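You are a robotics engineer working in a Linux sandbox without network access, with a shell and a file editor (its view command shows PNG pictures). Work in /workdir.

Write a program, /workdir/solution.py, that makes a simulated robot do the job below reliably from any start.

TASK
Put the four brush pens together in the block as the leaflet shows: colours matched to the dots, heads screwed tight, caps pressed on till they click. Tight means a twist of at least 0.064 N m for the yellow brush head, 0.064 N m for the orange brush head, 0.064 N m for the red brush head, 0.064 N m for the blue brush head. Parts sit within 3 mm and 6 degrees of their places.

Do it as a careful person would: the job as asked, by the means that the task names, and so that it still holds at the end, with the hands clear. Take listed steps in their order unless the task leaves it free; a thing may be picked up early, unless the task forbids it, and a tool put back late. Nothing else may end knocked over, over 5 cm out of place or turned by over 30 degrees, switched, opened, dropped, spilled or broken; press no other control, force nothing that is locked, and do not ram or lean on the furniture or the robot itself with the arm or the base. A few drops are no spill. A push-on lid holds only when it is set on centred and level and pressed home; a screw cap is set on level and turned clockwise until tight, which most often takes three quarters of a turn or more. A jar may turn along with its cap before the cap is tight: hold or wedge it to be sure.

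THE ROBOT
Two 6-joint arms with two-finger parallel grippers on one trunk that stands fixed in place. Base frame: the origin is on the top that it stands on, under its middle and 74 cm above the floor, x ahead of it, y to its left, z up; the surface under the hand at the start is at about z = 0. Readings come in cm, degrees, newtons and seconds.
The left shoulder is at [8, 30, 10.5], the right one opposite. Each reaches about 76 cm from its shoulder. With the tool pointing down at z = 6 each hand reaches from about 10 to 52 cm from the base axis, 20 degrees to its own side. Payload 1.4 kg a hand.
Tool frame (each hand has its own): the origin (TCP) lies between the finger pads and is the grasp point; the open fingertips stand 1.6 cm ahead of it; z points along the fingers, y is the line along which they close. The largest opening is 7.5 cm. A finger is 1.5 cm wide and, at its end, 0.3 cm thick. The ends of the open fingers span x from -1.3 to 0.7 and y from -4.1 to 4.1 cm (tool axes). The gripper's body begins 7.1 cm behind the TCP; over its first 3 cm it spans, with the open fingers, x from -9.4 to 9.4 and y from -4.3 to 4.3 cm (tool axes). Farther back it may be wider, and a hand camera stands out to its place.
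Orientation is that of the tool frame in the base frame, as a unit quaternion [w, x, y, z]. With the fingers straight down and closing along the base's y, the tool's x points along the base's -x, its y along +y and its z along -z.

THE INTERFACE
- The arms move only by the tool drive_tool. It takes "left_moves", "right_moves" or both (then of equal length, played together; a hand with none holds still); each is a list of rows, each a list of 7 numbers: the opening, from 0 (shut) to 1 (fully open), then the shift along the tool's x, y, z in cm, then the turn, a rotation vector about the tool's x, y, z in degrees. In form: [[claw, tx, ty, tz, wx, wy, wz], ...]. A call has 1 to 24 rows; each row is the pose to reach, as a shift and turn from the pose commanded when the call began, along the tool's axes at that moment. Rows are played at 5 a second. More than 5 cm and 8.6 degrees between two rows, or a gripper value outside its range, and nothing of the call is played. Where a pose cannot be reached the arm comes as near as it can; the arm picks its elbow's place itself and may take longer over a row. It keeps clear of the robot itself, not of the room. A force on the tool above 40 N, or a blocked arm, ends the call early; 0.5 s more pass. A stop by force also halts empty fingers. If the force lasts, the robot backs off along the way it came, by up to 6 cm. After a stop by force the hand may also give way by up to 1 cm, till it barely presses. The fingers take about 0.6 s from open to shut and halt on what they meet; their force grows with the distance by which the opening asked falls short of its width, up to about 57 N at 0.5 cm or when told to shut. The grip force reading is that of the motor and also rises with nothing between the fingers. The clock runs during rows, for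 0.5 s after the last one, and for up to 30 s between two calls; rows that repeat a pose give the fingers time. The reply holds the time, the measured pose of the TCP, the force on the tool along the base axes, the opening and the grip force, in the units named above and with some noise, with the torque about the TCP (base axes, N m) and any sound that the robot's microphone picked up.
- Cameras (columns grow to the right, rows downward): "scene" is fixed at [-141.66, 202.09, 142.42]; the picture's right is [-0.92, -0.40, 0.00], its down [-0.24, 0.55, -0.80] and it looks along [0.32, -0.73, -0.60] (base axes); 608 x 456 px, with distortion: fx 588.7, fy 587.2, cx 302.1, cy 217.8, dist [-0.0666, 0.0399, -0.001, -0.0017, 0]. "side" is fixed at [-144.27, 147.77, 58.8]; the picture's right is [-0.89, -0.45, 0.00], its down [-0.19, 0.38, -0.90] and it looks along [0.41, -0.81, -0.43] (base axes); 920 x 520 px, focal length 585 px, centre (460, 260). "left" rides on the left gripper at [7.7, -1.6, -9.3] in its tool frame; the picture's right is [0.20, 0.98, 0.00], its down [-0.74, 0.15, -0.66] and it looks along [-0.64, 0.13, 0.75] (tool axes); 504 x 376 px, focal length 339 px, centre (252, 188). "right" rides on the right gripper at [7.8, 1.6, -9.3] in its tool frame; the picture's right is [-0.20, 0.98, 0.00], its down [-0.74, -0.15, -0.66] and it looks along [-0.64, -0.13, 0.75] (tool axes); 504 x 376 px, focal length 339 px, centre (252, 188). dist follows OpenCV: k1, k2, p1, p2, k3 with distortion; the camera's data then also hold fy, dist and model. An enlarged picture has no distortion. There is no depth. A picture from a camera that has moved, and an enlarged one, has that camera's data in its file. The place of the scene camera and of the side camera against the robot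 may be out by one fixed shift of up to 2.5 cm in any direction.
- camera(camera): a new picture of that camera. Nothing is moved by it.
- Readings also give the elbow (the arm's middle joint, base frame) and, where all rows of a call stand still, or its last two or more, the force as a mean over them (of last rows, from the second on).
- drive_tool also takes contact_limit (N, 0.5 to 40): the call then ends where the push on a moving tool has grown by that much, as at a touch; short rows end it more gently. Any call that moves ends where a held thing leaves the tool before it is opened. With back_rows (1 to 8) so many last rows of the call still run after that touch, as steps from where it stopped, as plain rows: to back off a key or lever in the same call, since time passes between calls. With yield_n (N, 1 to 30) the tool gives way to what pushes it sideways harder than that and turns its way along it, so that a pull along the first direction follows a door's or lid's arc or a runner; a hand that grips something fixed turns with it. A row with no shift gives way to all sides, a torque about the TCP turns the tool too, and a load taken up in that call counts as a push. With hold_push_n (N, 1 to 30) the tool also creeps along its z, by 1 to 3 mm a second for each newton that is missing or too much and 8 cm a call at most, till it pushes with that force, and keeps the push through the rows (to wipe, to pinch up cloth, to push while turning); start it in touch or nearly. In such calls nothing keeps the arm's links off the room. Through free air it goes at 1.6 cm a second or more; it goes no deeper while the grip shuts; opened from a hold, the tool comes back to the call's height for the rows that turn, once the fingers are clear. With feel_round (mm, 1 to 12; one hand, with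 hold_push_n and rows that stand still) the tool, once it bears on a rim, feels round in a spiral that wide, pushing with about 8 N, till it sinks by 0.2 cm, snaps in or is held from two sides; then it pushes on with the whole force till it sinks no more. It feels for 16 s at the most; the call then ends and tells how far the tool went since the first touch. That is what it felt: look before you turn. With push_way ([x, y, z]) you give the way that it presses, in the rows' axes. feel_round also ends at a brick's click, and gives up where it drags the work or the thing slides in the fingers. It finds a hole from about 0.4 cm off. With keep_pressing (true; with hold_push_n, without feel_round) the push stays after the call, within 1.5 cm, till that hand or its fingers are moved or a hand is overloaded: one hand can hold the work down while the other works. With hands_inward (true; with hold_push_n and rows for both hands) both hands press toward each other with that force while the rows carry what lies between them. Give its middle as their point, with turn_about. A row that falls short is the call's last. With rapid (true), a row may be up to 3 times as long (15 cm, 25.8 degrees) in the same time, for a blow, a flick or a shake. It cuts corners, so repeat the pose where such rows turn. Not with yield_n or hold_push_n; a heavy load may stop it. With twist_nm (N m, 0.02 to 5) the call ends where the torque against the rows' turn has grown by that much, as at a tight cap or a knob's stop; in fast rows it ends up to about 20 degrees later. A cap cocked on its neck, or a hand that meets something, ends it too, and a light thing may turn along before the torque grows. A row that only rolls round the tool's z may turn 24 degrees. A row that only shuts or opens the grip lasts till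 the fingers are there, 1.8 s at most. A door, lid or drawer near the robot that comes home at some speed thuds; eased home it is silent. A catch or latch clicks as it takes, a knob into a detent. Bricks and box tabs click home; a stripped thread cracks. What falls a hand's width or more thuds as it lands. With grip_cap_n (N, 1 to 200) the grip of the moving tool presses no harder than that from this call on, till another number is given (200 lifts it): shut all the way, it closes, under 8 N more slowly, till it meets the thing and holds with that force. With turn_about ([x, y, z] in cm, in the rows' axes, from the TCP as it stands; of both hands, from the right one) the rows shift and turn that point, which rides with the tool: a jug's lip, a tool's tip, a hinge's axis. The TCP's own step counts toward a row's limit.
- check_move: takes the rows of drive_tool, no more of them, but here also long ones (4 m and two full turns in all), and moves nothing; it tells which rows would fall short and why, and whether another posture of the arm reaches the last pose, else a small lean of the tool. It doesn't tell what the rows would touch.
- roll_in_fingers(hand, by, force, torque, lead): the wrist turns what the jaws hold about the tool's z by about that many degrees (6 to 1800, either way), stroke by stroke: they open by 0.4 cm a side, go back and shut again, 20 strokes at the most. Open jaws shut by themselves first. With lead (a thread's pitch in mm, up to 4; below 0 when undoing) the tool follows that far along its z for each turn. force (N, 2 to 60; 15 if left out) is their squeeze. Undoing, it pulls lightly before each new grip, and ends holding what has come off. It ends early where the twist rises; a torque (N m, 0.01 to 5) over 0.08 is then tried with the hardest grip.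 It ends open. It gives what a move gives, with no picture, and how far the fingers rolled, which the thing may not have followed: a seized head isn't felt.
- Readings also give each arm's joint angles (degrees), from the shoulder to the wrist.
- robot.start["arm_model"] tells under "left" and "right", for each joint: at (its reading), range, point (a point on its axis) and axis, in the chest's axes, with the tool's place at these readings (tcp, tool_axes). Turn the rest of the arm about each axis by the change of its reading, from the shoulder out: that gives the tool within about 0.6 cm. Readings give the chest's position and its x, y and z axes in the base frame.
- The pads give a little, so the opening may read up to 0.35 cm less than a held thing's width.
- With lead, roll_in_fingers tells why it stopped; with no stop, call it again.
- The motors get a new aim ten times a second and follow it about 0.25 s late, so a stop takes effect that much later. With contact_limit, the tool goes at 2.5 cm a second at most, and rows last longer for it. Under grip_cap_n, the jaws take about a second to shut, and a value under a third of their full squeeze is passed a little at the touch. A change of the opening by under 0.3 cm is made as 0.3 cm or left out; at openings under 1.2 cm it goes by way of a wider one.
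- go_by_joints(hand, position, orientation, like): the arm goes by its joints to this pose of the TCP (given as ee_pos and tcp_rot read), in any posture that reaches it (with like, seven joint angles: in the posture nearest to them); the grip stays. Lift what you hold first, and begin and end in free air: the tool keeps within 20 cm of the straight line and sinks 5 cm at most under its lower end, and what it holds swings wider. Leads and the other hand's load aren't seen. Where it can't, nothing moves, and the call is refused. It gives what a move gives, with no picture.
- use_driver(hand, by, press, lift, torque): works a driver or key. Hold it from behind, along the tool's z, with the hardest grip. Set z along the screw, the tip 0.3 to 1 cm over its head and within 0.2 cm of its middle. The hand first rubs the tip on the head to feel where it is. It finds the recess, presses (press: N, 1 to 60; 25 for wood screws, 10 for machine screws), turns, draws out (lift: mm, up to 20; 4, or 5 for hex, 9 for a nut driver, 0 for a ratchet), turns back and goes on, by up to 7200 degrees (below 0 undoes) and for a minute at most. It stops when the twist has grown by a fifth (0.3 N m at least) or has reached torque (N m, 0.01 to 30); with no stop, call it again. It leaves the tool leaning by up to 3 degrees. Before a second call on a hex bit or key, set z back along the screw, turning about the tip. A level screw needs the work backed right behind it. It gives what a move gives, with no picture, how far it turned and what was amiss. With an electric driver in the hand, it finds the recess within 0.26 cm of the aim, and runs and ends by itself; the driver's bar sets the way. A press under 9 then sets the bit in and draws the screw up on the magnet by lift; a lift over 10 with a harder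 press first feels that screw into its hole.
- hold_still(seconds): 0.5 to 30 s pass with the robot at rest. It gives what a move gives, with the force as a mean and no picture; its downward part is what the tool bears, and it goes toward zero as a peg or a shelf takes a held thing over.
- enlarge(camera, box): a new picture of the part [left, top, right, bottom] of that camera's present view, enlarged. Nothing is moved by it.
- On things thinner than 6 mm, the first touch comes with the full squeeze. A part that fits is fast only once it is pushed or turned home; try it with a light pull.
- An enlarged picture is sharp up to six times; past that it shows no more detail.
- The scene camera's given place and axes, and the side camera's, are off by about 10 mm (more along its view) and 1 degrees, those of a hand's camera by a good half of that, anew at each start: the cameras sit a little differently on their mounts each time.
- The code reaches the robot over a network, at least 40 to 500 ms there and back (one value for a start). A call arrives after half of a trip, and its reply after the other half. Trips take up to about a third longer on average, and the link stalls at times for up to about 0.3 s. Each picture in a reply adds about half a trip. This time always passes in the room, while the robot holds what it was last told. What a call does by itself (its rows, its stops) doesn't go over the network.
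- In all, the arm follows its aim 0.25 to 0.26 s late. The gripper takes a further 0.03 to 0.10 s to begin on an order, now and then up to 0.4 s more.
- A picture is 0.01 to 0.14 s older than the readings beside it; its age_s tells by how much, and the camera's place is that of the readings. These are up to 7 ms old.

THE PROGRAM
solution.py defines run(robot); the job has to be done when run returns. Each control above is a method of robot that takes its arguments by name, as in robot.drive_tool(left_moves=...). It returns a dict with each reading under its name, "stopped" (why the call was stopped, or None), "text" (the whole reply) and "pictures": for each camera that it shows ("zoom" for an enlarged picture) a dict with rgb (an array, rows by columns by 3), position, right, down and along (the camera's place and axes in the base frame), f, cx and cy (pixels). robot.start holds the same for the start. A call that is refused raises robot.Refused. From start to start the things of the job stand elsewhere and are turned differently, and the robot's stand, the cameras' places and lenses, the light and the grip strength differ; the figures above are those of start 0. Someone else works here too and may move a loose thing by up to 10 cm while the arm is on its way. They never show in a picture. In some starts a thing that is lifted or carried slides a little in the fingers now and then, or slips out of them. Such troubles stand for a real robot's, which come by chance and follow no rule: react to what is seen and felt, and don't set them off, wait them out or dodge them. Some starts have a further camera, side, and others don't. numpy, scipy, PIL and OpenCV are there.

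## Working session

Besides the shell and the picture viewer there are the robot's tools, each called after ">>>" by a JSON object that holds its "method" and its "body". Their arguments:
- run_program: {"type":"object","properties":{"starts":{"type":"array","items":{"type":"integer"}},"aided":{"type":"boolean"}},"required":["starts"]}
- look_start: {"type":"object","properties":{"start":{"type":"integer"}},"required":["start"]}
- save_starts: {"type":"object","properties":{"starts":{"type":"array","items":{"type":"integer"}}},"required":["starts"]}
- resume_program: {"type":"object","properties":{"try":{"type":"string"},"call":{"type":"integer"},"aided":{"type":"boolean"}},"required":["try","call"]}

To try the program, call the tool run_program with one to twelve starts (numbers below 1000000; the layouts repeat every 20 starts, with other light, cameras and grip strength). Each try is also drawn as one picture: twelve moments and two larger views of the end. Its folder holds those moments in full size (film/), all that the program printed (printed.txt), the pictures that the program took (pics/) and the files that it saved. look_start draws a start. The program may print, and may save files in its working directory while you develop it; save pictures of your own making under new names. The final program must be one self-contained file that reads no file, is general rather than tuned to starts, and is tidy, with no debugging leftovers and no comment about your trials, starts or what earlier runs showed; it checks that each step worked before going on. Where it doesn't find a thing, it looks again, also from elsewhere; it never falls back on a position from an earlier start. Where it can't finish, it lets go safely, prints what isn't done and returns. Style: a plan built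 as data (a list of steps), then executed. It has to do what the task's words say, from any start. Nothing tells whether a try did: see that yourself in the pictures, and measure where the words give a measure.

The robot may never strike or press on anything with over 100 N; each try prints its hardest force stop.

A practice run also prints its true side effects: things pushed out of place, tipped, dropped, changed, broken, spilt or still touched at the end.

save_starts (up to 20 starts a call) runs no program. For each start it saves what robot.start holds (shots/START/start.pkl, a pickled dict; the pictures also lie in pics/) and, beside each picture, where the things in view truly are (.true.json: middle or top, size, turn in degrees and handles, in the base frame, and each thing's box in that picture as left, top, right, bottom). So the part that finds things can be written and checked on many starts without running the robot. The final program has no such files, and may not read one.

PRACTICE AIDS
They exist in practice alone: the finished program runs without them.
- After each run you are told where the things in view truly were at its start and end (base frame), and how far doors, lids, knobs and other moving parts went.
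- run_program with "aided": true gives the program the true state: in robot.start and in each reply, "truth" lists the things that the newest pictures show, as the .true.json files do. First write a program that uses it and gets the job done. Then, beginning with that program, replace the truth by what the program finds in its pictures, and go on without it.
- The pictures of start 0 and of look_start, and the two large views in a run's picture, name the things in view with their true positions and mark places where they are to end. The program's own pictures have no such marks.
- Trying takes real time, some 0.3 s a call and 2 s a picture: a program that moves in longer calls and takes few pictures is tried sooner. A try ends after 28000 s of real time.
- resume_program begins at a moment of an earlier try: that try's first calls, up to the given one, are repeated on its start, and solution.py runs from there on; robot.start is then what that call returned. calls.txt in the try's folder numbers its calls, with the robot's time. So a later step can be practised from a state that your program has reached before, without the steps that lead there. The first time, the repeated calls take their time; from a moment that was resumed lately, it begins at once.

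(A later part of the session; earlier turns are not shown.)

```bash
cd /workdir && cat src/e_arm.py src/f_find.py
```

```text
# ---------------------------------------------------------------------- arms

class Trouble(Exception):
    """A step did not go as planned."""


def gravity_torque(hand, q):
    """What the arm's own weight does to each joint, in N m."""
    shoulder, elbow, wrist, knuckle, tool = links(hand, q[..., None, :] + 1e-4 * np.eye(7, 6))
    palm = tool @ np.array([-4.0, 0, -11, 1])
    energy = 0.0981 * (0.75 * shoulder + 1.25 * elbow + 0.95 * wrist + 0.4 * knuckle + 0.9 * palm[..., :3])[..., 2]
    return (energy[..., 6:] - energy[..., :6]) / 1e-4


class Calibration:
    """How an arm's true pose differs from its readings, learnt from its pictures of the bench.

    The values are: the root's pose (6), the camera's seat (6), and for the joints their zeros (6),
    their sag under weight (5), the wrist's play (3) and the swing's backlash (1).
    """

    USUAL = np.r_[np.zeros(18), 0.03, 0.005, 0.27, 0.22, 0.02, 0.12, 0.12, 0.12, -0.09] * DEG
    SPREAD = np.r_[1.2, 1.2, 0.4, np.array([0.8, 1.2, 1.5]) * DEG, [0.5] * 3,
                   np.r_[[0.4] * 3, [1.6] * 6, 0.02, 0.02, 0.12, 0.15, 0.1, [0.06] * 3, 0.04] * DEG]
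    NOISE = np.diag(np.r_[[0.04] * 3, [0.07 * DEG] * 3] ** 2)

    def __init__(self, hand, mount):
        self.hand, self.mount = hand, mount
        self.state, self.covariance = np.zeros(len(self.USUAL)), np.eye(len(self.USUAL))
        self.views, self.fingers = [], None

    def unpack(self, state=None):
        values = self.USUAL + self.SPREAD * (self.state if state is None else state)
        root = pose(arm_root(self.hand))
        return root @ nudge(values[:6]) @ inv(root), self.mount @ nudge(values[6:12]), values[12:]

    def joint_terms(self, q, sense):
        """What each of the joints' values adds to each joint: (..., 6, 15)."""
        torque = gravity_torque(self.hand, q)[..., None] * np.eye(6)
        backlash = np.eye(6, 1) * np.asarray(sense)[..., None, None] + 0 * torque[..., :1]
        return np.concatenate([np.eye(6) + 0 * torque, torque[..., 1:], np.tanh(torque[..., 3:] / 0.03), backlash], -1)

    def tool(self, q, sense=0.0):
        root, _, joints = self.unpack()
        return root @ forward(self.hand, q + self.joint_terms(q, sense) @ joints)

    def rough_room(self, tools):
        return solve(self.hand, inv(self.unpack()[0]) @ tools)[1]

    def joints(self, tools, sense=0.0):
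        """The readings at which the tool truly has these poses, and their room to the limits."""
        root, _, joints = self.unpack()
        true, room = solve(self.hand, inv(root) @ tools)
        q = true - self.joint_terms(true - joints[:6], sense) @ joints
        return q, np.minimum(room, np.minimum(q - LOW, HIGH - q).min(-1))

    def balls(self, q, local):
        root, _, joints = self.unpack()
        centres, radii = arm_balls(self.hand, q + self.joint_terms(q, 0.0) @ joints, local)
        return apply(root, centres), radii

    def misses(self, q, sense, cameras, pivots):
        """How far the modelled cameras are from the given ones, and how that changes with the state."""
        terms, out = self.joint_terms(q, sense), []
        for step in np.eye(len(self.state) + 1, len(self.state), -1) * 1e-3:
            root, mount, joints = self.unpack(self.state + step)
            off = pose(-pivots) @ root @ forward(self.hand, q + terms @ joints) @ mount @ inv(cameras) @ pose(pivots)
            if self.fingers is not None:
                off = np.concatenate([off, [mount @ inv(self.fingers)]])
            out.append(np.hstack([off[:, :3, 3], rotvec(off[:, :3, :3])]))
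        return out[0], np.stack([(row - out[0]) / 1e-3 for row in out[1:]], -1)

    def doubt(self, q, sense, camera, pivot):
        """The ways in which a modelled camera pose may still be wrong, as a fit's spread."""
        slope = self.misses(q[None], np.array([sense]), camera[None], pivot[None])[1][0]
        return np.linalg.cholesky(2 * slope @ self.covariance @ slope.T + 8 * self.NOISE)

    def add(self, q, sense, camera, pivot, information):
        weight = 1.5 * information @ np.linalg.inv(np.eye(6) + 1.5 * self.NOISE @ information)
        self.views = [view for view in self.views if np.abs(view[0] - q).max() > 4 * DEG]
        self.views.append((q, sense, camera, pivot, weight))
        self.update()

    def update(self):
        *views, weights = (np.array(column) for column in zip(*self.views))
        if self.fingers is not None:
            weights = np.concatenate([weights, [np.diag(np.r_[[0.03] * 3, [0.5 * DEG] * 3] ** -2)]])
        for _ in range(3 if len(weights) < 12 else 1):
            miss, slope = self.misses(*views)
            surprise = np.einsum("ni,nij,nj->n", miss, weights, miss)
            for trust in range(3):
                weighted = (weights / (1 + trust * surprise / 80)[:, None, None]) @ slope
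                self.covariance = np.linalg.inv(np.einsum("nik,nil->kl", weighted, slope) + np.eye(len(self.state)))
                step = -self.covariance @ (np.einsum("nik,ni->k", weighted, miss) + self.state)
                surprise = np.einsum("ni,nij,nj->n", miss + slope @ step, weights, miss + slope @ step)
            self.state = self.state + step


class Arm:
    """One arm: its commands, its readings and what it holds. Poses are true ones unless called read."""

    FRICTION = np.array([0.08, 0.13, 0.12, 0.53, 0.47, 0.55]) * DEG
    GIVE = np.array([0.13, 0.13, 0.13, 4.5, 4.5, 4.5]) * DEG / 100  # for each N cm

    def __init__(self, robot, hand):
        self.robot, self.hand = robot, hand
        self.take(robot.start)
        picture = robot.start["pictures"].get(hand) or robot.camera(camera=hand)["pictures"][hand]
        self.model = Calibration(hand, inv(self.read) @ camera_pose(picture))
        self.command, self.aim, self.in_step = self.read, self.q, True
        self.lead, self.trim, self.sent_trim = np.zeros((3, 6))
        self.opening, self.load, self.grip = MAX_OPEN, None, None
        self.tints, self.clicks, self.tries = [], 0, 0

    def take(self, reply):
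        self.read = reading_pose(reply, self.hand)
        self.q = solve(self.hand, self.read)[0]
        self.width = reply[self.hand + "_grip_width"]
        self.force = np.array(reply.get(self.hand + "_mean force") or reply[self.hand + "_wrist_force"], float)
        self.torque = np.array(reply[self.hand + "_wrist_torque"], float)

    @property
    def sense(self):
        return self.lead[0] / self.FRICTION[0]

    @property
    def tool(self):
        return self.model.tool(self.q, self.sense)

    def balls(self, q=None, width=None):
        load = None if self.load is None else self.load.balls(self.grip)
        local = hand_balls(self.hand, self.width if width is None else width, load)
        return self.model.balls(self.q[None] if q is None else q, local)

    def bodies(self, tool=None):
        tool = self.tool if tool is None else tool
        return [(FINGERS[s], tool @ pose(s * self.width / 2 * EY)) for s in FINGERS] + [(PALM, tool)]

    def play(self, commands, **options):
        """Sends poses, as they are to be read, as rows. Returns the last reply."""
        for first in range(0, len(commands), 24):
            chunk = commands[first:first + 24]
            steps = [as_six(inv(self.command) @ command) / np.repeat([1, DEG], 3) for command in chunk]
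            rows = [[float(self.opening / MAX_OPEN), *map(float, step)] for step in steps]
            reply = self.robot.drive_tool(**{self.hand + "_moves": rows}, **options)
            self.command = chunk[-1]
            self.take(reply)
            self.clicks += any(line.startswith("heard") and ("snap" in line or "click" in line)
                               for line in reply["text"].lower().splitlines())
            if reply["stopped"]:
                self.lose_step()
                break
        if self.load is not None:
            self.load.frame = self.tool @ self.grip
            if self.width < self.load.radius:
                part, self.load = self.load, None
                part.lose()
                raise Trouble(f"the {part.name} slipped out of the {self.hand} hand")
        return reply

    def lose_step(self):
        """After a call that moved by itself, the commanded pose is known only roughly."""
        self.command, self.aim, self.in_step = self.read, self.q, False
        self.lead, self.trim, self.sent_trim = np.zeros((3, 6))

    def get_in_step(self):
        """Commands the present pose outright, in free air."""
        try:
            reply = self.robot.go_by_joints(hand=self.hand, position=[float(x) for x in self.read[:3, 3]],
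                                            orientation=quaternion(self.read[:3, :3]),
                                            like=reading_from_joints(self.hand, self.q))
        except self.robot.Refused:
            return
        self.lose_step()
        self.take(reply)
        self.in_step = True

    def follow(self, corners, speed=18.0, turn=34.0, rest=1, care=1.0, **options):
        """Moves through corners in joint space, leading each joint by its friction.

        speed (cm/s) and turn (degrees/s) are divided by care, which may differ from corner to corner.
        """
        legs = [np.linspace(a, b, 10 + int(np.abs(b - a).max() / (0.2 * DEG)))
                for a, b in zip([self.aim, *corners], corners)]
        path = np.vstack(legs)
        leads, self.sent_trim = np.linspace(self.sent_trim, self.trim, len(path)), self.trim
        for lead, step in zip(leads, np.diff(path, axis=0, prepend=path[:1])):
            self.lead = np.clip(self.lead + step * self.FRICTION / (0.1 * DEG), -self.FRICTION, self.FRICTION)
            lead += self.lead
        poses = np.concatenate([[self.command], forward(self.hand, path + leads)])
        steps = inv(poses[:-1]) @ poses[1:]
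        seconds = np.maximum(np.linalg.norm(steps[:, :3, 3], axis=1) / speed,
                             np.linalg.norm(rotvec(steps[:, :3, :3]), axis=1) / (turn * DEG))
        seconds = np.cumsum(seconds * np.repeat(np.broadcast_to(care, len(legs)), [len(leg) for leg in legs]))
        count = int(5 * seconds[-1]) + 1
        pace = np.r_[0.4, np.ones(count - 1), 0.5, 0.2] if count > 2 else np.ones(count)
        rows = np.searchsorted(seconds, np.cumsum(pace)[:-1] / pace.sum() * seconds[-1]) + 1
        self.aim = path[-1]
        return self.play(list(poses[rows]) + [poses[-1]] * (1 + rest), **options)

    def glide(self, tool, **options):
        """Moves the tool along a straight line."""
        start = self.model.tool(self.aim, self.sense)
        way = as_six(inv(start) @ tool)
        count = int(np.linalg.norm(way[:3]) + np.linalg.norm(way[3:]) / (3 * DEG)) + 1
        return self.trace(np.array([start @ nudge(way * (i + 1) / count) for i in range(count)]), **options)

    def trace(self, tools, **options):
        """Moves the tool through poses that lie close together."""
        swing = self.model.joints(tools)[0][:, 0] - self.model.joints(self.model.tool(self.aim, self.sense))[0][0]
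        q, room = self.model.joints(tools, np.clip(self.sense + swing / (0.1 * DEG), -1, 1))
        if room.min() < -1 * DEG:
            raise Trouble(f"the {self.hand} arm does not reach that far")
        return self.follow(list(q), **options)

    def offset(self, tool, point):
        """Where a point of the tool (in its frame) is from where it would be at a pose."""
        return apply(self.tool, point) - apply(tool, point)

    def steer(self, tool, point):
        """Trims the next moves of the three big joints by how far a point of the tool is off its place at a pose."""
        miss = self.offset(tool, point)
        change = np.linalg.solve(levers(self.hand, self.aim, point)[:3].T, -0.7 * miss.clip(-0.3, 0.3))
        self.trim = self.trim + np.r_[change.clip(-DEG, DEG), 0, 0, 0]

    def push(self, tool, point, end, most, till_click=False):
        """Drives a point of the tool straight down, to a height over its place at a pose or to the most force.

        The soft joints are led by as much as the force bends them, which keeps the tool on its line.
        """
        free, force, moved, height = self.trim, np.clip(self.force[2], 0, 8), 0.1, self.offset(tool, point)[2]
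        clicks = self.clicks if till_click else np.inf
        for _ in range(70):
            lever = levers(self.hand, self.aim, point)[:, 2]
            if height < end + 0.05 or self.force[2] > most or force > 1.6 * most or self.clicks > clicks:
                break
            goal = max(height - np.clip(2 * moved, 0.1, 0.3 + 0.5 * (height > end + 1.5)), end)
            here, there = self.model.joints(np.array([shifted(tool, h * EZ) for h in (height, goal)]), self.sense)[0]
            self.sent_trim, self.aim = self.sent_trim + self.aim - here, here
            self.trim = free - self.GIVE * lever * max(force, 0)
            if self.follow([there], speed=3.0, turn=12.0)["stopped"]:
                raise Trouble(f"the {self.hand} arm was stopped while it pushed")
            miss = self.offset(tool, point)
            moved, height = height - miss[2], miss[2]
            force += np.clip((height - goal) / (self.GIVE @ lever ** 2) + 1.5 * (moved < 0.08), -4, 4)
            note("push", miss, moved, force, self.force, self.width)
            if np.linalg.norm(miss[:2]) > 0.9:
                break
        self.trim = free
        self.glide(shifted(tool, (height + 0.01 * force) * EZ), speed=4.0)
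        return self.offset(tool, point)[2]

    def set_opening(self, opening, squeeze=200.0):
        self.opening = opening
        return self.play([self.command] * 3, grip_cap_n=float(squeeze))


# ------------------------------------------------------------ finding things

PAINTED_AT = {"barrel": 4.3, "cartridge": 3.4, "head": 3.3, "cap": 1.85}


def blobs(shot, colour):
    """The pixels of each patch of a colour, largest first."""
    mask = cv2.morphologyEx((shot.maps[..., COLOURS.index(colour)] > 0.5).astype(np.uint8), cv2.MORPH_OPEN,
                            np.ones((3, 3), np.uint8))
    _, labels, stats, _ = cv2.connectedComponentsWithStats(mask)
    order = [i for i in np.argsort(-stats[:, cv2.CC_STAT_AREA]) if i and stats[i, cv2.CC_STAT_AREA] >= 25]
    return [np.argwhere(labels == i)[:, ::-1].astype(float) for i in order[:24]]


def block_guesses(shot):
    """Poses of the block that would make pairs of colour patches its dots, likeliest first."""
    spots = []
    for blob in (blob for colour in COLOURS for blob in blobs(shot, colour)):
        points = shot.on_level(blob, BLOCK_TOP)
        if 0.25 < points[:, :2].std(0).min() and points[:, :2].std(0).max() < 0.6:
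            spots.append(points.mean(0))
    dots, guesses = np.column_stack([DOTS, np.full(len(DOTS), BLOCK_TOP)]), []
    for (a, b), (i, j) in itertools.product(itertools.permutations(spots, 2), ((0, 3), (0, 2), (1, 3))):
        if a[1] - b[1] > abs(a[0] - b[0]) and abs(np.linalg.norm(a - b) / (dots[i, 1] - dots[j, 1]) - 1) < 0.17:
            axes = about(2, np.arctan2(b[0] - a[0], a[1] - b[1]))
            frame = pose((a + b) / 2 - axes @ (dots[i] + dots[j]) / 2, axes)
            misses = np.linalg.norm(apply(frame, dots)[:, None] - spots, axis=2).min(1)
            if (misses < 1.8).sum() >= 3:
                guesses.append((np.minimum(misses, 3).sum(), frame))
    return [frame for _, frame in sorted(guesses, key=lambda guess: guess[0])[:4]]


def find_block(shot):
    """The block's pose, level on the table, from a picture whose own pose may be rough; or None."""
    spread = np.r_[[0.8] * 3, [3.5 * DEG] * 3]
    fits = [Fit([shot], BLOCK, guess, spread, apply(shot.camera, 12 * EZ)) for guess in block_guesses(shot)]
    fits = [fit for fit in fits if fit.match > 0.6 and fit.count > 120]
    if not fits:
        return None
    frame = max(fits, key=lambda fit: fit.count).frame
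    return pose(apply(frame, BLOCK_TOP * EZ) * (1, 1, 0), about(2, np.arctan2(-frame[0, 1], frame[1, 1])))


def in_sight(shot, points, bodies, margin=8):
    return shot.shows(shot.project(points), margin) & (
        first_hit(shot.camera[:3, 3], points, bodies + shot.covers)[0] > 0.99)


def read_dots(shot, bench):
    dots = apply(bench.block, np.column_stack([DOTS, np.full(len(DOTS), BLOCK_TOP)]))
    suits = shot.suits(shot.project(dots), np.arange(len(COLOURS))[:, None])
    bench.dot_votes += suits * in_sight(shot, dots, bench.bodies())


def resting_point(shot, bench, pixel, height):
    """The point seen at a pixel that lies a height over what is under it."""
    levels = sorted({BLOCK_TOP, MAT_TOP, 0.0} | {top for _, _, top in RACKS.values()}, reverse=True)
    points = [shot.on_level(pixel, level + height) for level in levels]
    return [point for level, point in zip(levels, points) if bench.level(point) == level] or points[-2:-1]


def part_guesses(shot, bench, part, blob):
    """Poses in which a part could show this patch of its colour, with how far each may be off and its odds."""
    centre, painted, eye = blob.mean(0), PAINTED_AT[part.kind], shot.camera[:3, 3]

    def on_axis(frame):
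        axis = apply(frame, np.linspace(1, part.length, 12)[:, None] * EZ)
        return np.linalg.norm(np.cross(axis - eye, unit(shot.rays(centre))), axis=1).min() < 1.2

    def promise(frame):
        line = Outline(shot, part.pieces, frame)
        return shot.bounds(line.pixels + line.normals / 2, 2.5 * line.normals, line.material).sum() / (len(line) + 10)

    for frame in filter(on_axis, [bench.frame @ pose(slot) for slot in SLOTS.get(part.kind, ())]):
        yield frame, part.spread(frame, (0.1, 0.1, 0.02), 0.6), 1.0
    if np.isfinite(first_hit(eye, shot.on_level(centre[None], 0.0), bench.unseen_slots())[0][0]):
        return
    if part.last_seen is not None and all(lower.mounted for lower in bench.pen(part)):
        heights = np.arange(0, ENTERED[part.kind], 1.0)
        for frame in filter(on_axis, bench.seat(part) @ pose(heights[:, None] * EZ)):
            yield frame, part.spread(frame, (0.08, 0.08, 0.4), 1.0), 1.1
    for point in resting_point(shot, bench, centre, painted):
        standing = pose(point - painted * EZ)
        yield standing, part.spread(standing, (0.3, 0.3, 0.05), (1, 1, 25)), 0.95
    for point in resting_point(shot, bench, centre, part.radius):
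        lying = max(pose(point, lying_axes(np.arange(0, 360, 15) * DEG)) @ pose(-painted * EZ), key=promise)
        yield lying, part.spread(lying, (0.1 * part.length, 0.1 * part.length, 0.05), (10, 5, 2)), 0.95
        if part.last_seen is not None:
            yield lying, part.spread(lying, 1.0, (15, 25, 20)), 0.8


def recognise(shot, bench):
    """Gives a pose to each part that the picture shows where none was known to be."""
    eye = shot.camera[:3, 3]
    dots = shot.project(apply(bench.block, np.column_stack([DOTS, np.full(len(DOTS), BLOCK_TOP)])))
    for colour, blob in [(colour, blob) for colour in COLOURS for blob in blobs(shot, colour)]:
        spot, ends = shot.on_level(blob.mean(0)[None], 2.0), shot.on_level(blob[::1 + len(blob) // 60], 0.0)
        bodies, paint = bench.bodies(), COLOURS.index(colour)
        if (np.linalg.norm(spot - eye) > 48 or bench.leaflet.blocks(eye, spot, -1.5)[0]
                or np.linalg.norm(dots - blob.mean(0), axis=1).min() < 8
                or (first_hit(eye, ends, bodies)[1] == paint).mean() > 0.4):
            continue
        found = []
        for part in (part for part in bench.missing() + bench.loose() * (len(blob) > 100) if part.colour == colour):
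            for guess, spread, odds in part_guesses(shot, bench, part, blob):
                fit = Fit([shot], part.pieces, guess, spread, apply(guess, PAINTED_AT[part.kind] * EZ),
                          bench.bodies([part]), 3.0)
                covered = (first_hit(eye, ends, [(part.pieces, fit.frame)])[1] == paint).mean()
                if (fit.seen > 0.4 or odds > 1) and fit.count > 20:
                    found.append((fit.match * covered * odds - 0.17 * (part.frame is not None), part, fit))
        score, part, fit = max(found, key=lambda entry: entry[0], default=(0, None, None))
        if score > 0.54:
            note("recognised", part, score, part.frame is not None, apply(fit.frame, part.length / 2 * EZ))
            part.frame, part.sureness = fit.frame, 0.0
            part.last_seen = part.middle
```

```bash
cd /workdir && cat src/g_cell.py src/h_grasp.py
```

```text
# ---------------------------------------------------- moving about and looking

def tool_pose(position, yaw, tilt):
    return pose(position, about(2, yaw) @ about(1, -tilt) @ DOWN)


class Cell:
    """The robot and its bench."""

    def __init__(self, robot):
        self.robot, self.bench, self.rng = robot, Bench(), np.random.default_rng(0)
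        self.arms = {hand: Arm(robot, hand) for hand in HANDS}

    def other(self, arm):
        return self.arms[OTHER[arm.hand]]

    def nearest_first(self, point):
        return sorted(self.arms.values(), key=lambda arm: np.linalg.norm(point - arm_root(arm.hand)))

    def clearance(self, arm, q, width=None, alone=False):
        centres, radii = arm.balls(q, width)
        gap = gaps(centres, radii, self.bench.ground() + self.bench.obstacles()).min(1)
        if alone:
            return gap
        others, other_radii = self.other(arm).balls()
        return np.minimum(gap, ball_gaps(centres, radii, others[0], other_radii) - 1.0)

    def route(self, arm, goal):
        ends = np.array([arm.aim, goal])
        at_ends, full = self.clearance(arm, ends) - 0.15, 2.0 if len(arm.model.views) > 3 else 3.0

        def free(q):
            away = np.abs(q[:, None] - ends).max(2) / DEG
            return self.clearance(arm, q) > np.minimum(full, (at_ends + 0.04 * away).min(1))

        return find_path(*ends, free, self.rng)

    def travel(self, arm, goal):
        """Takes the arm through free air to the goal's joints; the other arm gives way."""
        self.make_room(arm, goal[None])
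        if not arm.in_step:
            arm.get_in_step()
        path = self.route(arm, goal)
        if path is None:
            self.retire(self.other(arm))
            path = self.route(arm, goal) or self.route(arm, goal)
        self.take_path(arm, path)

    def take_path(self, arm, path):
        if path is None:
            raise Trouble(f"no free way for the {arm.hand} arm")
        arm.trim, corners = np.zeros(6), np.vstack([joint_line(a, b)[1:] for a, b in zip(path, path[1:])])
        gap = ndimage.minimum_filter1d(self.clearance(arm, corners), 5)
        stopped = arm.follow(corners, care=3.0 / gap.clip(0.8, 3.0))["stopped"]
        if stopped:
            raise Trouble(f"the {arm.hand} arm was stopped on its way: {stopped}")
        lag = as_six(inv(forward(arm.hand, arm.aim)) @ arm.read)
        if np.linalg.norm(lag[:3]) > 0.6 or np.linalg.norm(lag[3:]) > 2 * DEG:
            arm.get_in_step()
            arm.follow(path[-1:])

    def make_room(self, arm, q):
        others, other_radii = self.other(arm).balls()
        if ball_gaps(*arm.balls(q), others[0], other_radii).min() < 2.5:
            self.retire(self.other(arm))

    def retire(self, arm):
        """Takes the arm back to its own side, high over the bench."""
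        s = SIDE[arm.hand]
        if not arm.in_step:
            arm.get_in_step()
        self.take_path(arm, self.route(arm, solve(arm.hand, tool_pose((25, 38 * s, 21), 20 * s * DEG, 25 * DEG))[0]))

    def way_out(self, arm, tool, width):
        """The nearest pose in free air that a straight line from a pose among things leads to."""
        back = -tool[:3, 2] if tool[2, 2] < 0.05 else EZ
        lengths = np.arange(0, 10.1, 0.5)
        tools = pose(tool[:3, 3] + unit([EZ, EZ + back, back])[:, None] * lengths[:, None], tool[:3, :3])
        q, room = arm.model.joints(tools)
        gap = self.clearance(arm, q.reshape(-1, 6), width, alone=True).reshape(room.shape)
        fine = (room > min(room[0, 0] - 1e-6, 1.5 * DEG)) & (gap > min(gap[0, 0], 0.35) - 0.15)
        worth = np.where(np.logical_and.accumulate(fine, 1), np.minimum(gap, 1.5) - 0.02 * lengths, -np.inf)
        return tools[np.unravel_index(worth.argmax(), worth.shape)]

    def back_out(self, arm):
        arm.glide(self.way_out(arm, arm.model.tool(arm.aim, arm.sense), arm.width), speed=6.0, rest=0)

    def approach(self, arm, tool, opening):
        """Brings the open hand to the start of a straight line onto a pose."""
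        q = arm.model.joints(np.array([self.way_out(arm, tool, opening), tool]))[0]
        self.make_room(arm, q)
        arm.opening = arm.width = opening
        self.travel(arm, q[0])

    def arrive(self, arm, tool):
        """Takes the hand through free air and then along a straight line to a pose."""
        q = arm.model.joints(np.array([self.way_out(arm, tool, arm.width), tool]))[0]
        self.make_room(arm, q)
        self.travel(arm, q[0])
        arm.glide(tool, speed=4.0)

    def viewpoint(self, arm, point, distance, elevation, cost=None, must_see=None, skip=(), avoid=None):
        """Joints that show a point to the arm's camera from within ranges of distance and elevation, or None."""
        n, rng, other = 6000, self.rng, self.other(arm)
        up = np.arcsin(rng.uniform(*np.sin(np.array(elevation) * DEG), n))
        axes = about(2, rng.uniform(-np.pi, np.pi, n)) @ about(1, np.pi / 2 + up) @ about(2, rng.uniform(-np.pi, np.pi, n))
        sights = axes[:, :, 2]
        eyes = point - sights * rng.uniform(*distance, (n, 1))
        cameras = pose(eyes, axes @ about(0, -rng.uniform(6, 14, n) * DEG))
        tools = cameras @ inv(arm.model.unpack()[1])
        some = np.flatnonzero(arm.model.rough_room(tools) > 3 * DEG)
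        if not len(some):
            return None
        q, room = arm.model.joints(tools[some])
        costs = np.abs(q - arm.q).max(1) + (0 if cost is None else cost(q, sights[some])) + 99 * (room < 3 * DEG)
        order = np.argsort(costs)[:min(400, (costs < 90).sum())]
        q, eyes = q[order], eyes[some][order]
        fine = self.clearance(arm, q, MAX_OPEN, alone=True) > (2.0 if len(arm.model.views) > 3 else 3.5)
        others, other_radii = other.balls(avoid)
        for target in [point] if must_see is None else must_see:
            for solid in self.bench.obstacles(skip):
                if solid.distance(target) > 0.05:
                    fine &= ~solid.blocks(target, eyes)
        apart = fine.copy()
        if fine.any():
            for centres in others:
                apart[fine] &= ball_gaps(*arm.balls(q[fine], MAX_OPEN), centres, other_radii) > 3.5
            for target in [point] if must_see is None else must_see:
                apart &= ~balls_block(target, eyes, others[0, :len(hand_balls(other.hand, 0))], 0.3 + other_radii[:len(hand_balls(other.hand, 0))])
                apart &= ~balls_block(target, eyes, others[0, -9:], other_radii[-9:])
        fine = apart if apart.any() or avoid is not None else fine
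        return q[fine.argmax()] if fine.any() else None

    def look_at(self, arms, point, distance, elevation, **wishes):
        """A picture of a point by the first of the arms that can take it, or None."""
        for arm in arms:
            q = self.viewpoint(arm, point, distance, elevation, **wishes) if arm.load is None else None
            if q is not None:
                arm.opening = arm.width = MAX_OPEN if self.clearance(arm, arm.q[None], MAX_OPEN)[0] > 0.5 else arm.opening
                self.travel(arm, q)
                if arm.opening < MAX_OPEN:
                    arm.set_opening(MAX_OPEN)
                return self.look(arm)
        return None

    def snap(self, arm):
        picture = self.robot.camera(camera=arm.hand)["pictures"][arm.hand]
        arm.q = solve(arm.hand, camera_pose(picture) @ inv(arm.model.mount))[0]
        tint = mat_colour(picture["rgb"]) if len(arm.tints) < 10 else None
        if tint is not None:
            arm.tints.append(MAT_TINT / tint / (MAT_TINT / tint).mean())
        shot = Shot(picture, np.median(arm.tints or [np.ones(3)], 0), arm.tool @ arm.model.unpack()[1])
        shot.covers, shot.arm = arm.bodies() + self.other(arm).bodies(), arm
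        return shot

    def enlarge(self, shot, point, size):
        """A closer picture of a thing of some size, from a camera that has not moved since the shot."""
        pixel = shot.project(point)
        half = shot.size * max(size * shot.f / np.linalg.norm(point - shot.camera[:3, 3]) / shot.size[1], 0.36) / 2
        if half[0] > 0.4 * shot.size[0] or not shot.shows(pixel):
            return shot
        corner = np.clip(pixel - half, 0, shot.size - 2 * half)
        box_ = [int(value) for value in (*corner, *(corner + 2 * half))]
        picture = self.robot.enlarge(camera=shot.arm.hand, box=box_)["pictures"]["zoom"]
        near = Shot(picture, shot.gain, shot.camera)
        near.covers, near.arm = shot.covers, shot.arm
        return near

    def look(self, arm, shot=None):
        """Takes a picture, measures its pose on the bench and learns from that."""
        shot, bench, tool = shot or self.snap(arm), self.bench, arm.tool
        if bench.frame is None:
            return shot
        pivot = tool[:3, 3]
        parts = [(part.pieces, part.frame) for part in bench.parts.values() if part.frame is not None]
        fit = Fit([shot], FURNITURE + BLOCK, bench.frame, arm.model.doubt(arm.q, arm.sense, shot.camera, pivot),
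                  pivot, parts)
        if fit.count > 60 and fit.match > 0.45:
            correction = bench.frame @ inv(fit.frame)
            shot.camera = correction @ shot.camera
            shot.covers = arm.bodies(correction @ tool) + self.other(arm).bodies()
            arm.model.add(arm.q, arm.sense, shot.camera, pivot, fit.information)
            read_dots(shot, bench)
        return shot

    def find_bench(self):
        for x, y, distance in ((33, 3, 38), (33, -6, 34), (33, 12, 34), (28, 0, 30), (38, 0, 30), (33, 3, 42)):
            for arm in self.nearest_first(np.array([x, y, 0])):
                shot = self.look_at([arm], np.array([x, y, 4.0]), (distance - 4, distance + 4), (45, 75),
                                    cost=lambda q, sight: -3 * sight[:, 0], avoid=self.other(arm).q[None])
                self.bench.frame = self.bench.block = None if shot is None else find_block(shot)
                if self.bench.frame is not None:
                    return self.look(arm, shot)
                self.retire(arm)
        raise Trouble("the block is nowhere to be seen")

    def survey(self, arm):
        """Looks over the arm's half of the bench from varied postures, which also calibrates the arm."""
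        def novelty(q, sight):
            known = np.array([view[0] for view in arm.model.views] + [arm.q])
            return -1.5 * np.minimum(np.linalg.norm(q[:, None] - known, axis=2).min(1), 1.2)

        shots = []
        for x, y, near, low in ((0, 3, 24, 45), (2, 20, 28, 45), (-3, 33, 28, 55), (9, 30, 24, 60), (8, 26, 22, 30),
                                (-5, 14, 24, 55), (0, 2, 18, 55), (0, -3, 18, 25), (0, 0, 18, 25)):
            point = apply(self.bench.frame, (x, y * SIDE[arm.hand], 3))
            shot = self.look_at([arm], point, (near, near + 8), (low, low + 30), cost=novelty, must_see=[],
                                avoid=self.other(arm).q[None])
            if shot is not None and len(arm.model.views) > 1:
                recognise(shot, self.bench)
                shots = shots[-4:] + [shot]
        if len(arm.model.views) < 5:
            raise Trouble(f"the {arm.hand} camera does not make out the bench")
        self.find_fingers(arm, shots)
        self.retire(arm)

    def find_fingers(self, arm, shots):
        """Measures how the camera sits on the hand from the fingers in its pictures."""
        mount = arm.model.unpack()[1]
        for shot in shots:
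            shot.camera, shot.covers = mount, []
        pieces = [piece.moved(frame) for pieces, frame in arm.bodies(np.eye(4)) for piece in pieces]
        fit = Fit(shots, pieces, np.eye(4), np.r_[[0.3] * 3, [0.05 * DEG] * 2, 0.5 * DEG], spacing=3.0)
        if fit.match > 0.5:
            arm.model.fingers = inv(fit.frame) @ mount
            arm.model.update()

    def search(self, wanted, near=None):
        """Looks over the table, nearest places first, till the wanted parts are found."""
        bench = self.bench
        spots = apply(bench.frame, [(x, y, 2.0) for x in np.arange(-22, 25, 2.0) for y in np.arange(-56, 57, 2.0)])
        spots = spots[gaps(spots, 0.0, bench.obstacles()) > 0.7]
        order = np.maximum(-bench.inside_mat(spots), 0) if near is None else np.linalg.norm(spots - near, axis=1)
        times_seen = np.zeros(len(spots))
        for _ in range(30):
            if all(part.frame is not None for part in wanted):
                return
            spot = spots[(order + 14 * times_seen).argmin()]
            close = np.linalg.norm(spots - spot, axis=1)
            point = np.average(spots[close < 10], 0, 0.2 ** times_seen[close < 10])
            shot = self.look_at(self.nearest_first(spot), point, (22, 36), (40, 90), must_see=[spot],
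                                cost=lambda q, sight: 4 * sight[:, 2] + self.rng.uniform(0, 1, len(q)))
            times_seen[close < 3] += 1
            if shot is not None:
                recognise(shot, bench)
                times_seen += in_sight(shot, spots, bench.bodies(), 30) & (
                    np.linalg.norm(spots - shot.camera[:3, 3], axis=1) < 42)
        lost = [part.name for part in wanted if part.frame is None]
        if lost:
            raise Trouble("not found: " + ", ".join(lost))


# ------------------------------------------------------------ planning grasps

PAD = np.array([0.0, 0.0, 0.7])
FINGER_CORNERS = np.array([(0.65, 0.0, 1.55), (-0.6, 0.0, 1.5)])
GRIPS = {  # height on the part, how far the fingertips pass its axis, and what the choice costs
    "barrel": ((7.0, 1.2, 0.0), (6.5, 0.6, 0.15), (4.6, 0.55, 0.3), (2.0, 0.55, 0.5)),
    "cartridge": ((8.35, 1.2, 0.0), (7.9, 0.36, 0.3), (6.4, 0.36, 0.45), (4.6, 0.36, 0.4)),
    "head": ((1.5, 0.8, 0.0), (2.1, 0.7, 0.2), (1.0, 0.7, 0.25), (1.5, 0.4, 0.45)),
    "cap": ((2.1, 0.72, 0.0), (2.7, 0.65, 0.15), (1.3, 0.65, 0.2), (1.9, 0.4, 0.45))}
BEST_TILT = {"barrel": 30 * DEG, "cartridge": 15 * DEG, "head": 45 * DEG, "cap": 45 * DEG}
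SIDE_ROOM = ((0.8, 0.0), (0.3, 0.25))  # between an open finger and the part, and its cost
LIFT = {"barrel": 3.6, "cartridge": 4.0, "head": 2.0, "cap": 2.0}
DESCENT = {"barrel": 4.2, "cartridge": 8.6, "head": 3.4, "cap": 4.2}


def grasps(kind):
    """Tool poses in a part's frame, tilted from its axis in the plane of the fingers, and their costs."""
    poses, costs = [], []
    for tilt, (height, bite, cost) in itertools.product(np.arange(-120, 121, 15) * DEG, GRIPS[kind]):
        axes, across = about(1, -tilt) @ DOWN, np.sign(tilt) * EX
        over = max(0, ((FINGER_CORNERS - PAD) @ axes.T @ across).max() - bite)
        poses.append(pose(height * EZ - axes @ PAD - over * across, axes))
        costs.append(1 - (1 - cost) * (1 - 0.12 * abs(tilt - BEST_TILT[kind])))
    return np.array(poses), np.array(costs)


GRASPS = {kind: grasps(kind) for kind in KINDS}


def spins(kind, step=15):
    return pose(axes=about(2, np.arange(0, 360, 90 if kind == "barrel" else step) * DEG))


def ease(cell, arm, tools, opening, rise, solids):
    """How well the arm can stand at each pose and rise from it: 1 at best, below 0 not at all."""
    flat = tools.reshape(-1, 4, 4)
    out = np.full(len(flat), -1.0)
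    some = np.flatnonzero((flat[:, 2, 2] < 0.1) & (arm.model.rough_room(flat) > -4 * DEG))
    if len(some):
        q, room = arm.model.joints(np.array([flat[some], shifted(flat[some], rise * EZ)]))
        room = room.min(0)
        some, q, room = some[room > 0], q[0, room > 0], room[room > 0]
    if len(some):
        centres, radii = arm.model.balls(q, hand_balls(arm.hand, opening))
        below, beside = gaps(centres, radii, cell.bench.ground()), gaps(centres, radii, solids, 2.5)
        scores = np.clip([(room - 1.5 * DEG) / (9 * DEG), (beside[:, :N_FINGER].min(1) - 0.05) / 0.6,
                          (below[:, :N_FINGER].min(1) - 0.12) / 0.08,
                          (np.minimum(below, beside)[:, N_FINGER:].min(1) - 0.3) / 1.7], -1, 1)
        out[some] = np.where(scores.min(0) > 0, 0.8 * scores.min(0) + 0.2 * scores.mean(0), scores.min(0))
        out[some] *= 1 - 0.05 * np.abs(q[:, 4]) - 0.02 * np.abs(q[:, 5])
    return out.reshape(tools.shape[:-2])


class Station:
    """A pose at which a part may rest, and for each hand and grasp the best way to have the hand there."""

    def __init__(self, cell, part, frame, final=False, more_solids=()):
        self.frame, self.final = frame, final
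        self.rise = DESCENT[part.kind] if final else LIFT[part.kind] if abs(frame[2, 2]) > 0.8 else 2.0
        self.frames = frame @ spins(part.kind)
        if part.kind == "cartridge" and abs(frame[2, 2]) < 0.8:
            self.frames = np.concatenate([self.frames, self.frames @ part.end_for_end])
        self.tools = tools = self.frames[:, None] @ GRASPS[part.kind][0]
        slant = np.abs(tools[..., 2, 1])
        solids = cell.bench.obstacles([part]) + list(more_solids)
        scores = np.full((len(HANDS), len(SIDE_ROOM)) + slant.shape, -1.0)
        for h, hand in enumerate(HANDS):
            todo = slant < (0.75 if part.kind == "barrel" else 0.55)
            for r, (side_room, cost) in enumerate(SIDE_ROOM):
                score = ease(cell, cell.arms[hand], tools[todo], 2 * (part.radius + side_room), self.rise, solids)
                scores[h, r][todo] = score * (1 - cost) * (1 - slant[todo])
                todo = todo & (scores[h, r].max(0) < 0.7) & (not final)
        scores *= cell.rng.uniform(1 - min(0.12 * part.troubles, 0.4), 1, scores.shape)
        scores = scores.reshape(len(HANDS), -1, tools.shape[1])
        self.scores, self.best = scores.max(1), scores.max()
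        self.room_index, self.spin_index = np.divmod(scores.argmax(1), len(tools))

    def choice(self, h, g):
        """The part's frame, the tool's pose and the fingers' room for a hand and a grasp."""
        spin = self.spin_index[h, g]
        return self.frames[spin], self.tools[spin, g], SIDE_ROOM[self.room_index[h, g]][0]


class Transfer:
    """The best hand and grasp to take a part from one station to another."""

    def __init__(self, part, source, target):
        least, both = np.minimum(source.scores, target.scores), source.scores + target.scores
        worth = np.where(least > 0, (0.8 * least + 0.1 * both) * (1 - GRASPS[part.kind][1]), -1)
        h, g = np.unravel_index(worth.argmax(), worth.shape)
        self.worth, self.hand, self.source, self.target = worth[h, g], HANDS[h], source, target
        self.pick, self.place = source.choice(h, g), target.choice(h, g)


def free_spots(bench, part):
    """Up to three roomy spots on the mat that are handy for both arms."""
    spots = apply(bench.frame, [(x, y, MAT_TOP) for x in (-11, -9, 9) for y in np.arange(-33, 34, 3.0)])
    room = gaps(spots + EZ, 0.0, bench.obstacles([part]), 9.0)
    chosen = []
    for i in np.argsort(np.linalg.norm(spots - (22, 0, 0), axis=1) - 4 * np.minimum(room, 6)):
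        if room[i] > part.length / 2 + 0.8 and all(np.linalg.norm(spots[i] - spot) > 8 for spot in chosen):
            chosen.append(spots[i])
    return chosen[:3]


def lying_frames(part, spot):
    return pose(spot + part.radius * EZ, lying_axes(np.arange(0, 360, 30) * DEG)) @ pose(-part.length / 2 * EZ)


def plan_transfer(cell, part, source, more_solids=()):
    """The first of the fewest comfortable transfers that bring a part to its pen, or None.

    With more_solids, which are yet to come, the way has to lead over the mat.
    """
    goal = shifted(cell.bench.seat(part), (part.kind == "cartridge") * (1.0 if part.upright else 3.0) * EZ)
    target = Station(cell, part, goal, final=True)
    routes, stations = [] if more_solids else [[Transfer(part, source, target)]], []

    def value(route):
        worths = [transfer.worth for transfer in route]
        return min(worths) * 0.55 ** (len(route) - 1) * (1 + 0.03 * np.mean(worths))

    for spot in free_spots(cell.bench, part):
        if max(map(value, routes), default=0) > 0.3:
            break
        stations += [Station(cell, part, frame, more_solids=more_solids) for frame in lying_frames(part, spot)]
        first = [t for t in (Transfer(part, source, station) for station in stations) if t.worth > 0]
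        last = [t for t in (Transfer(part, station, target) for station in stations) if t.worth > 0]
        routes += [[a, b] if a.target is b.source else [a, Transfer(part, a.target, b.source), b]
                   for a in first for b in last]
    routes = [route for route in routes if value(route) > 0]
    note("plan", part, source.best, [(t.hand, round(t.worth, 2)) for t in max(routes, key=value, default=[])])
    return max(routes, key=value)[0] if routes else None
```

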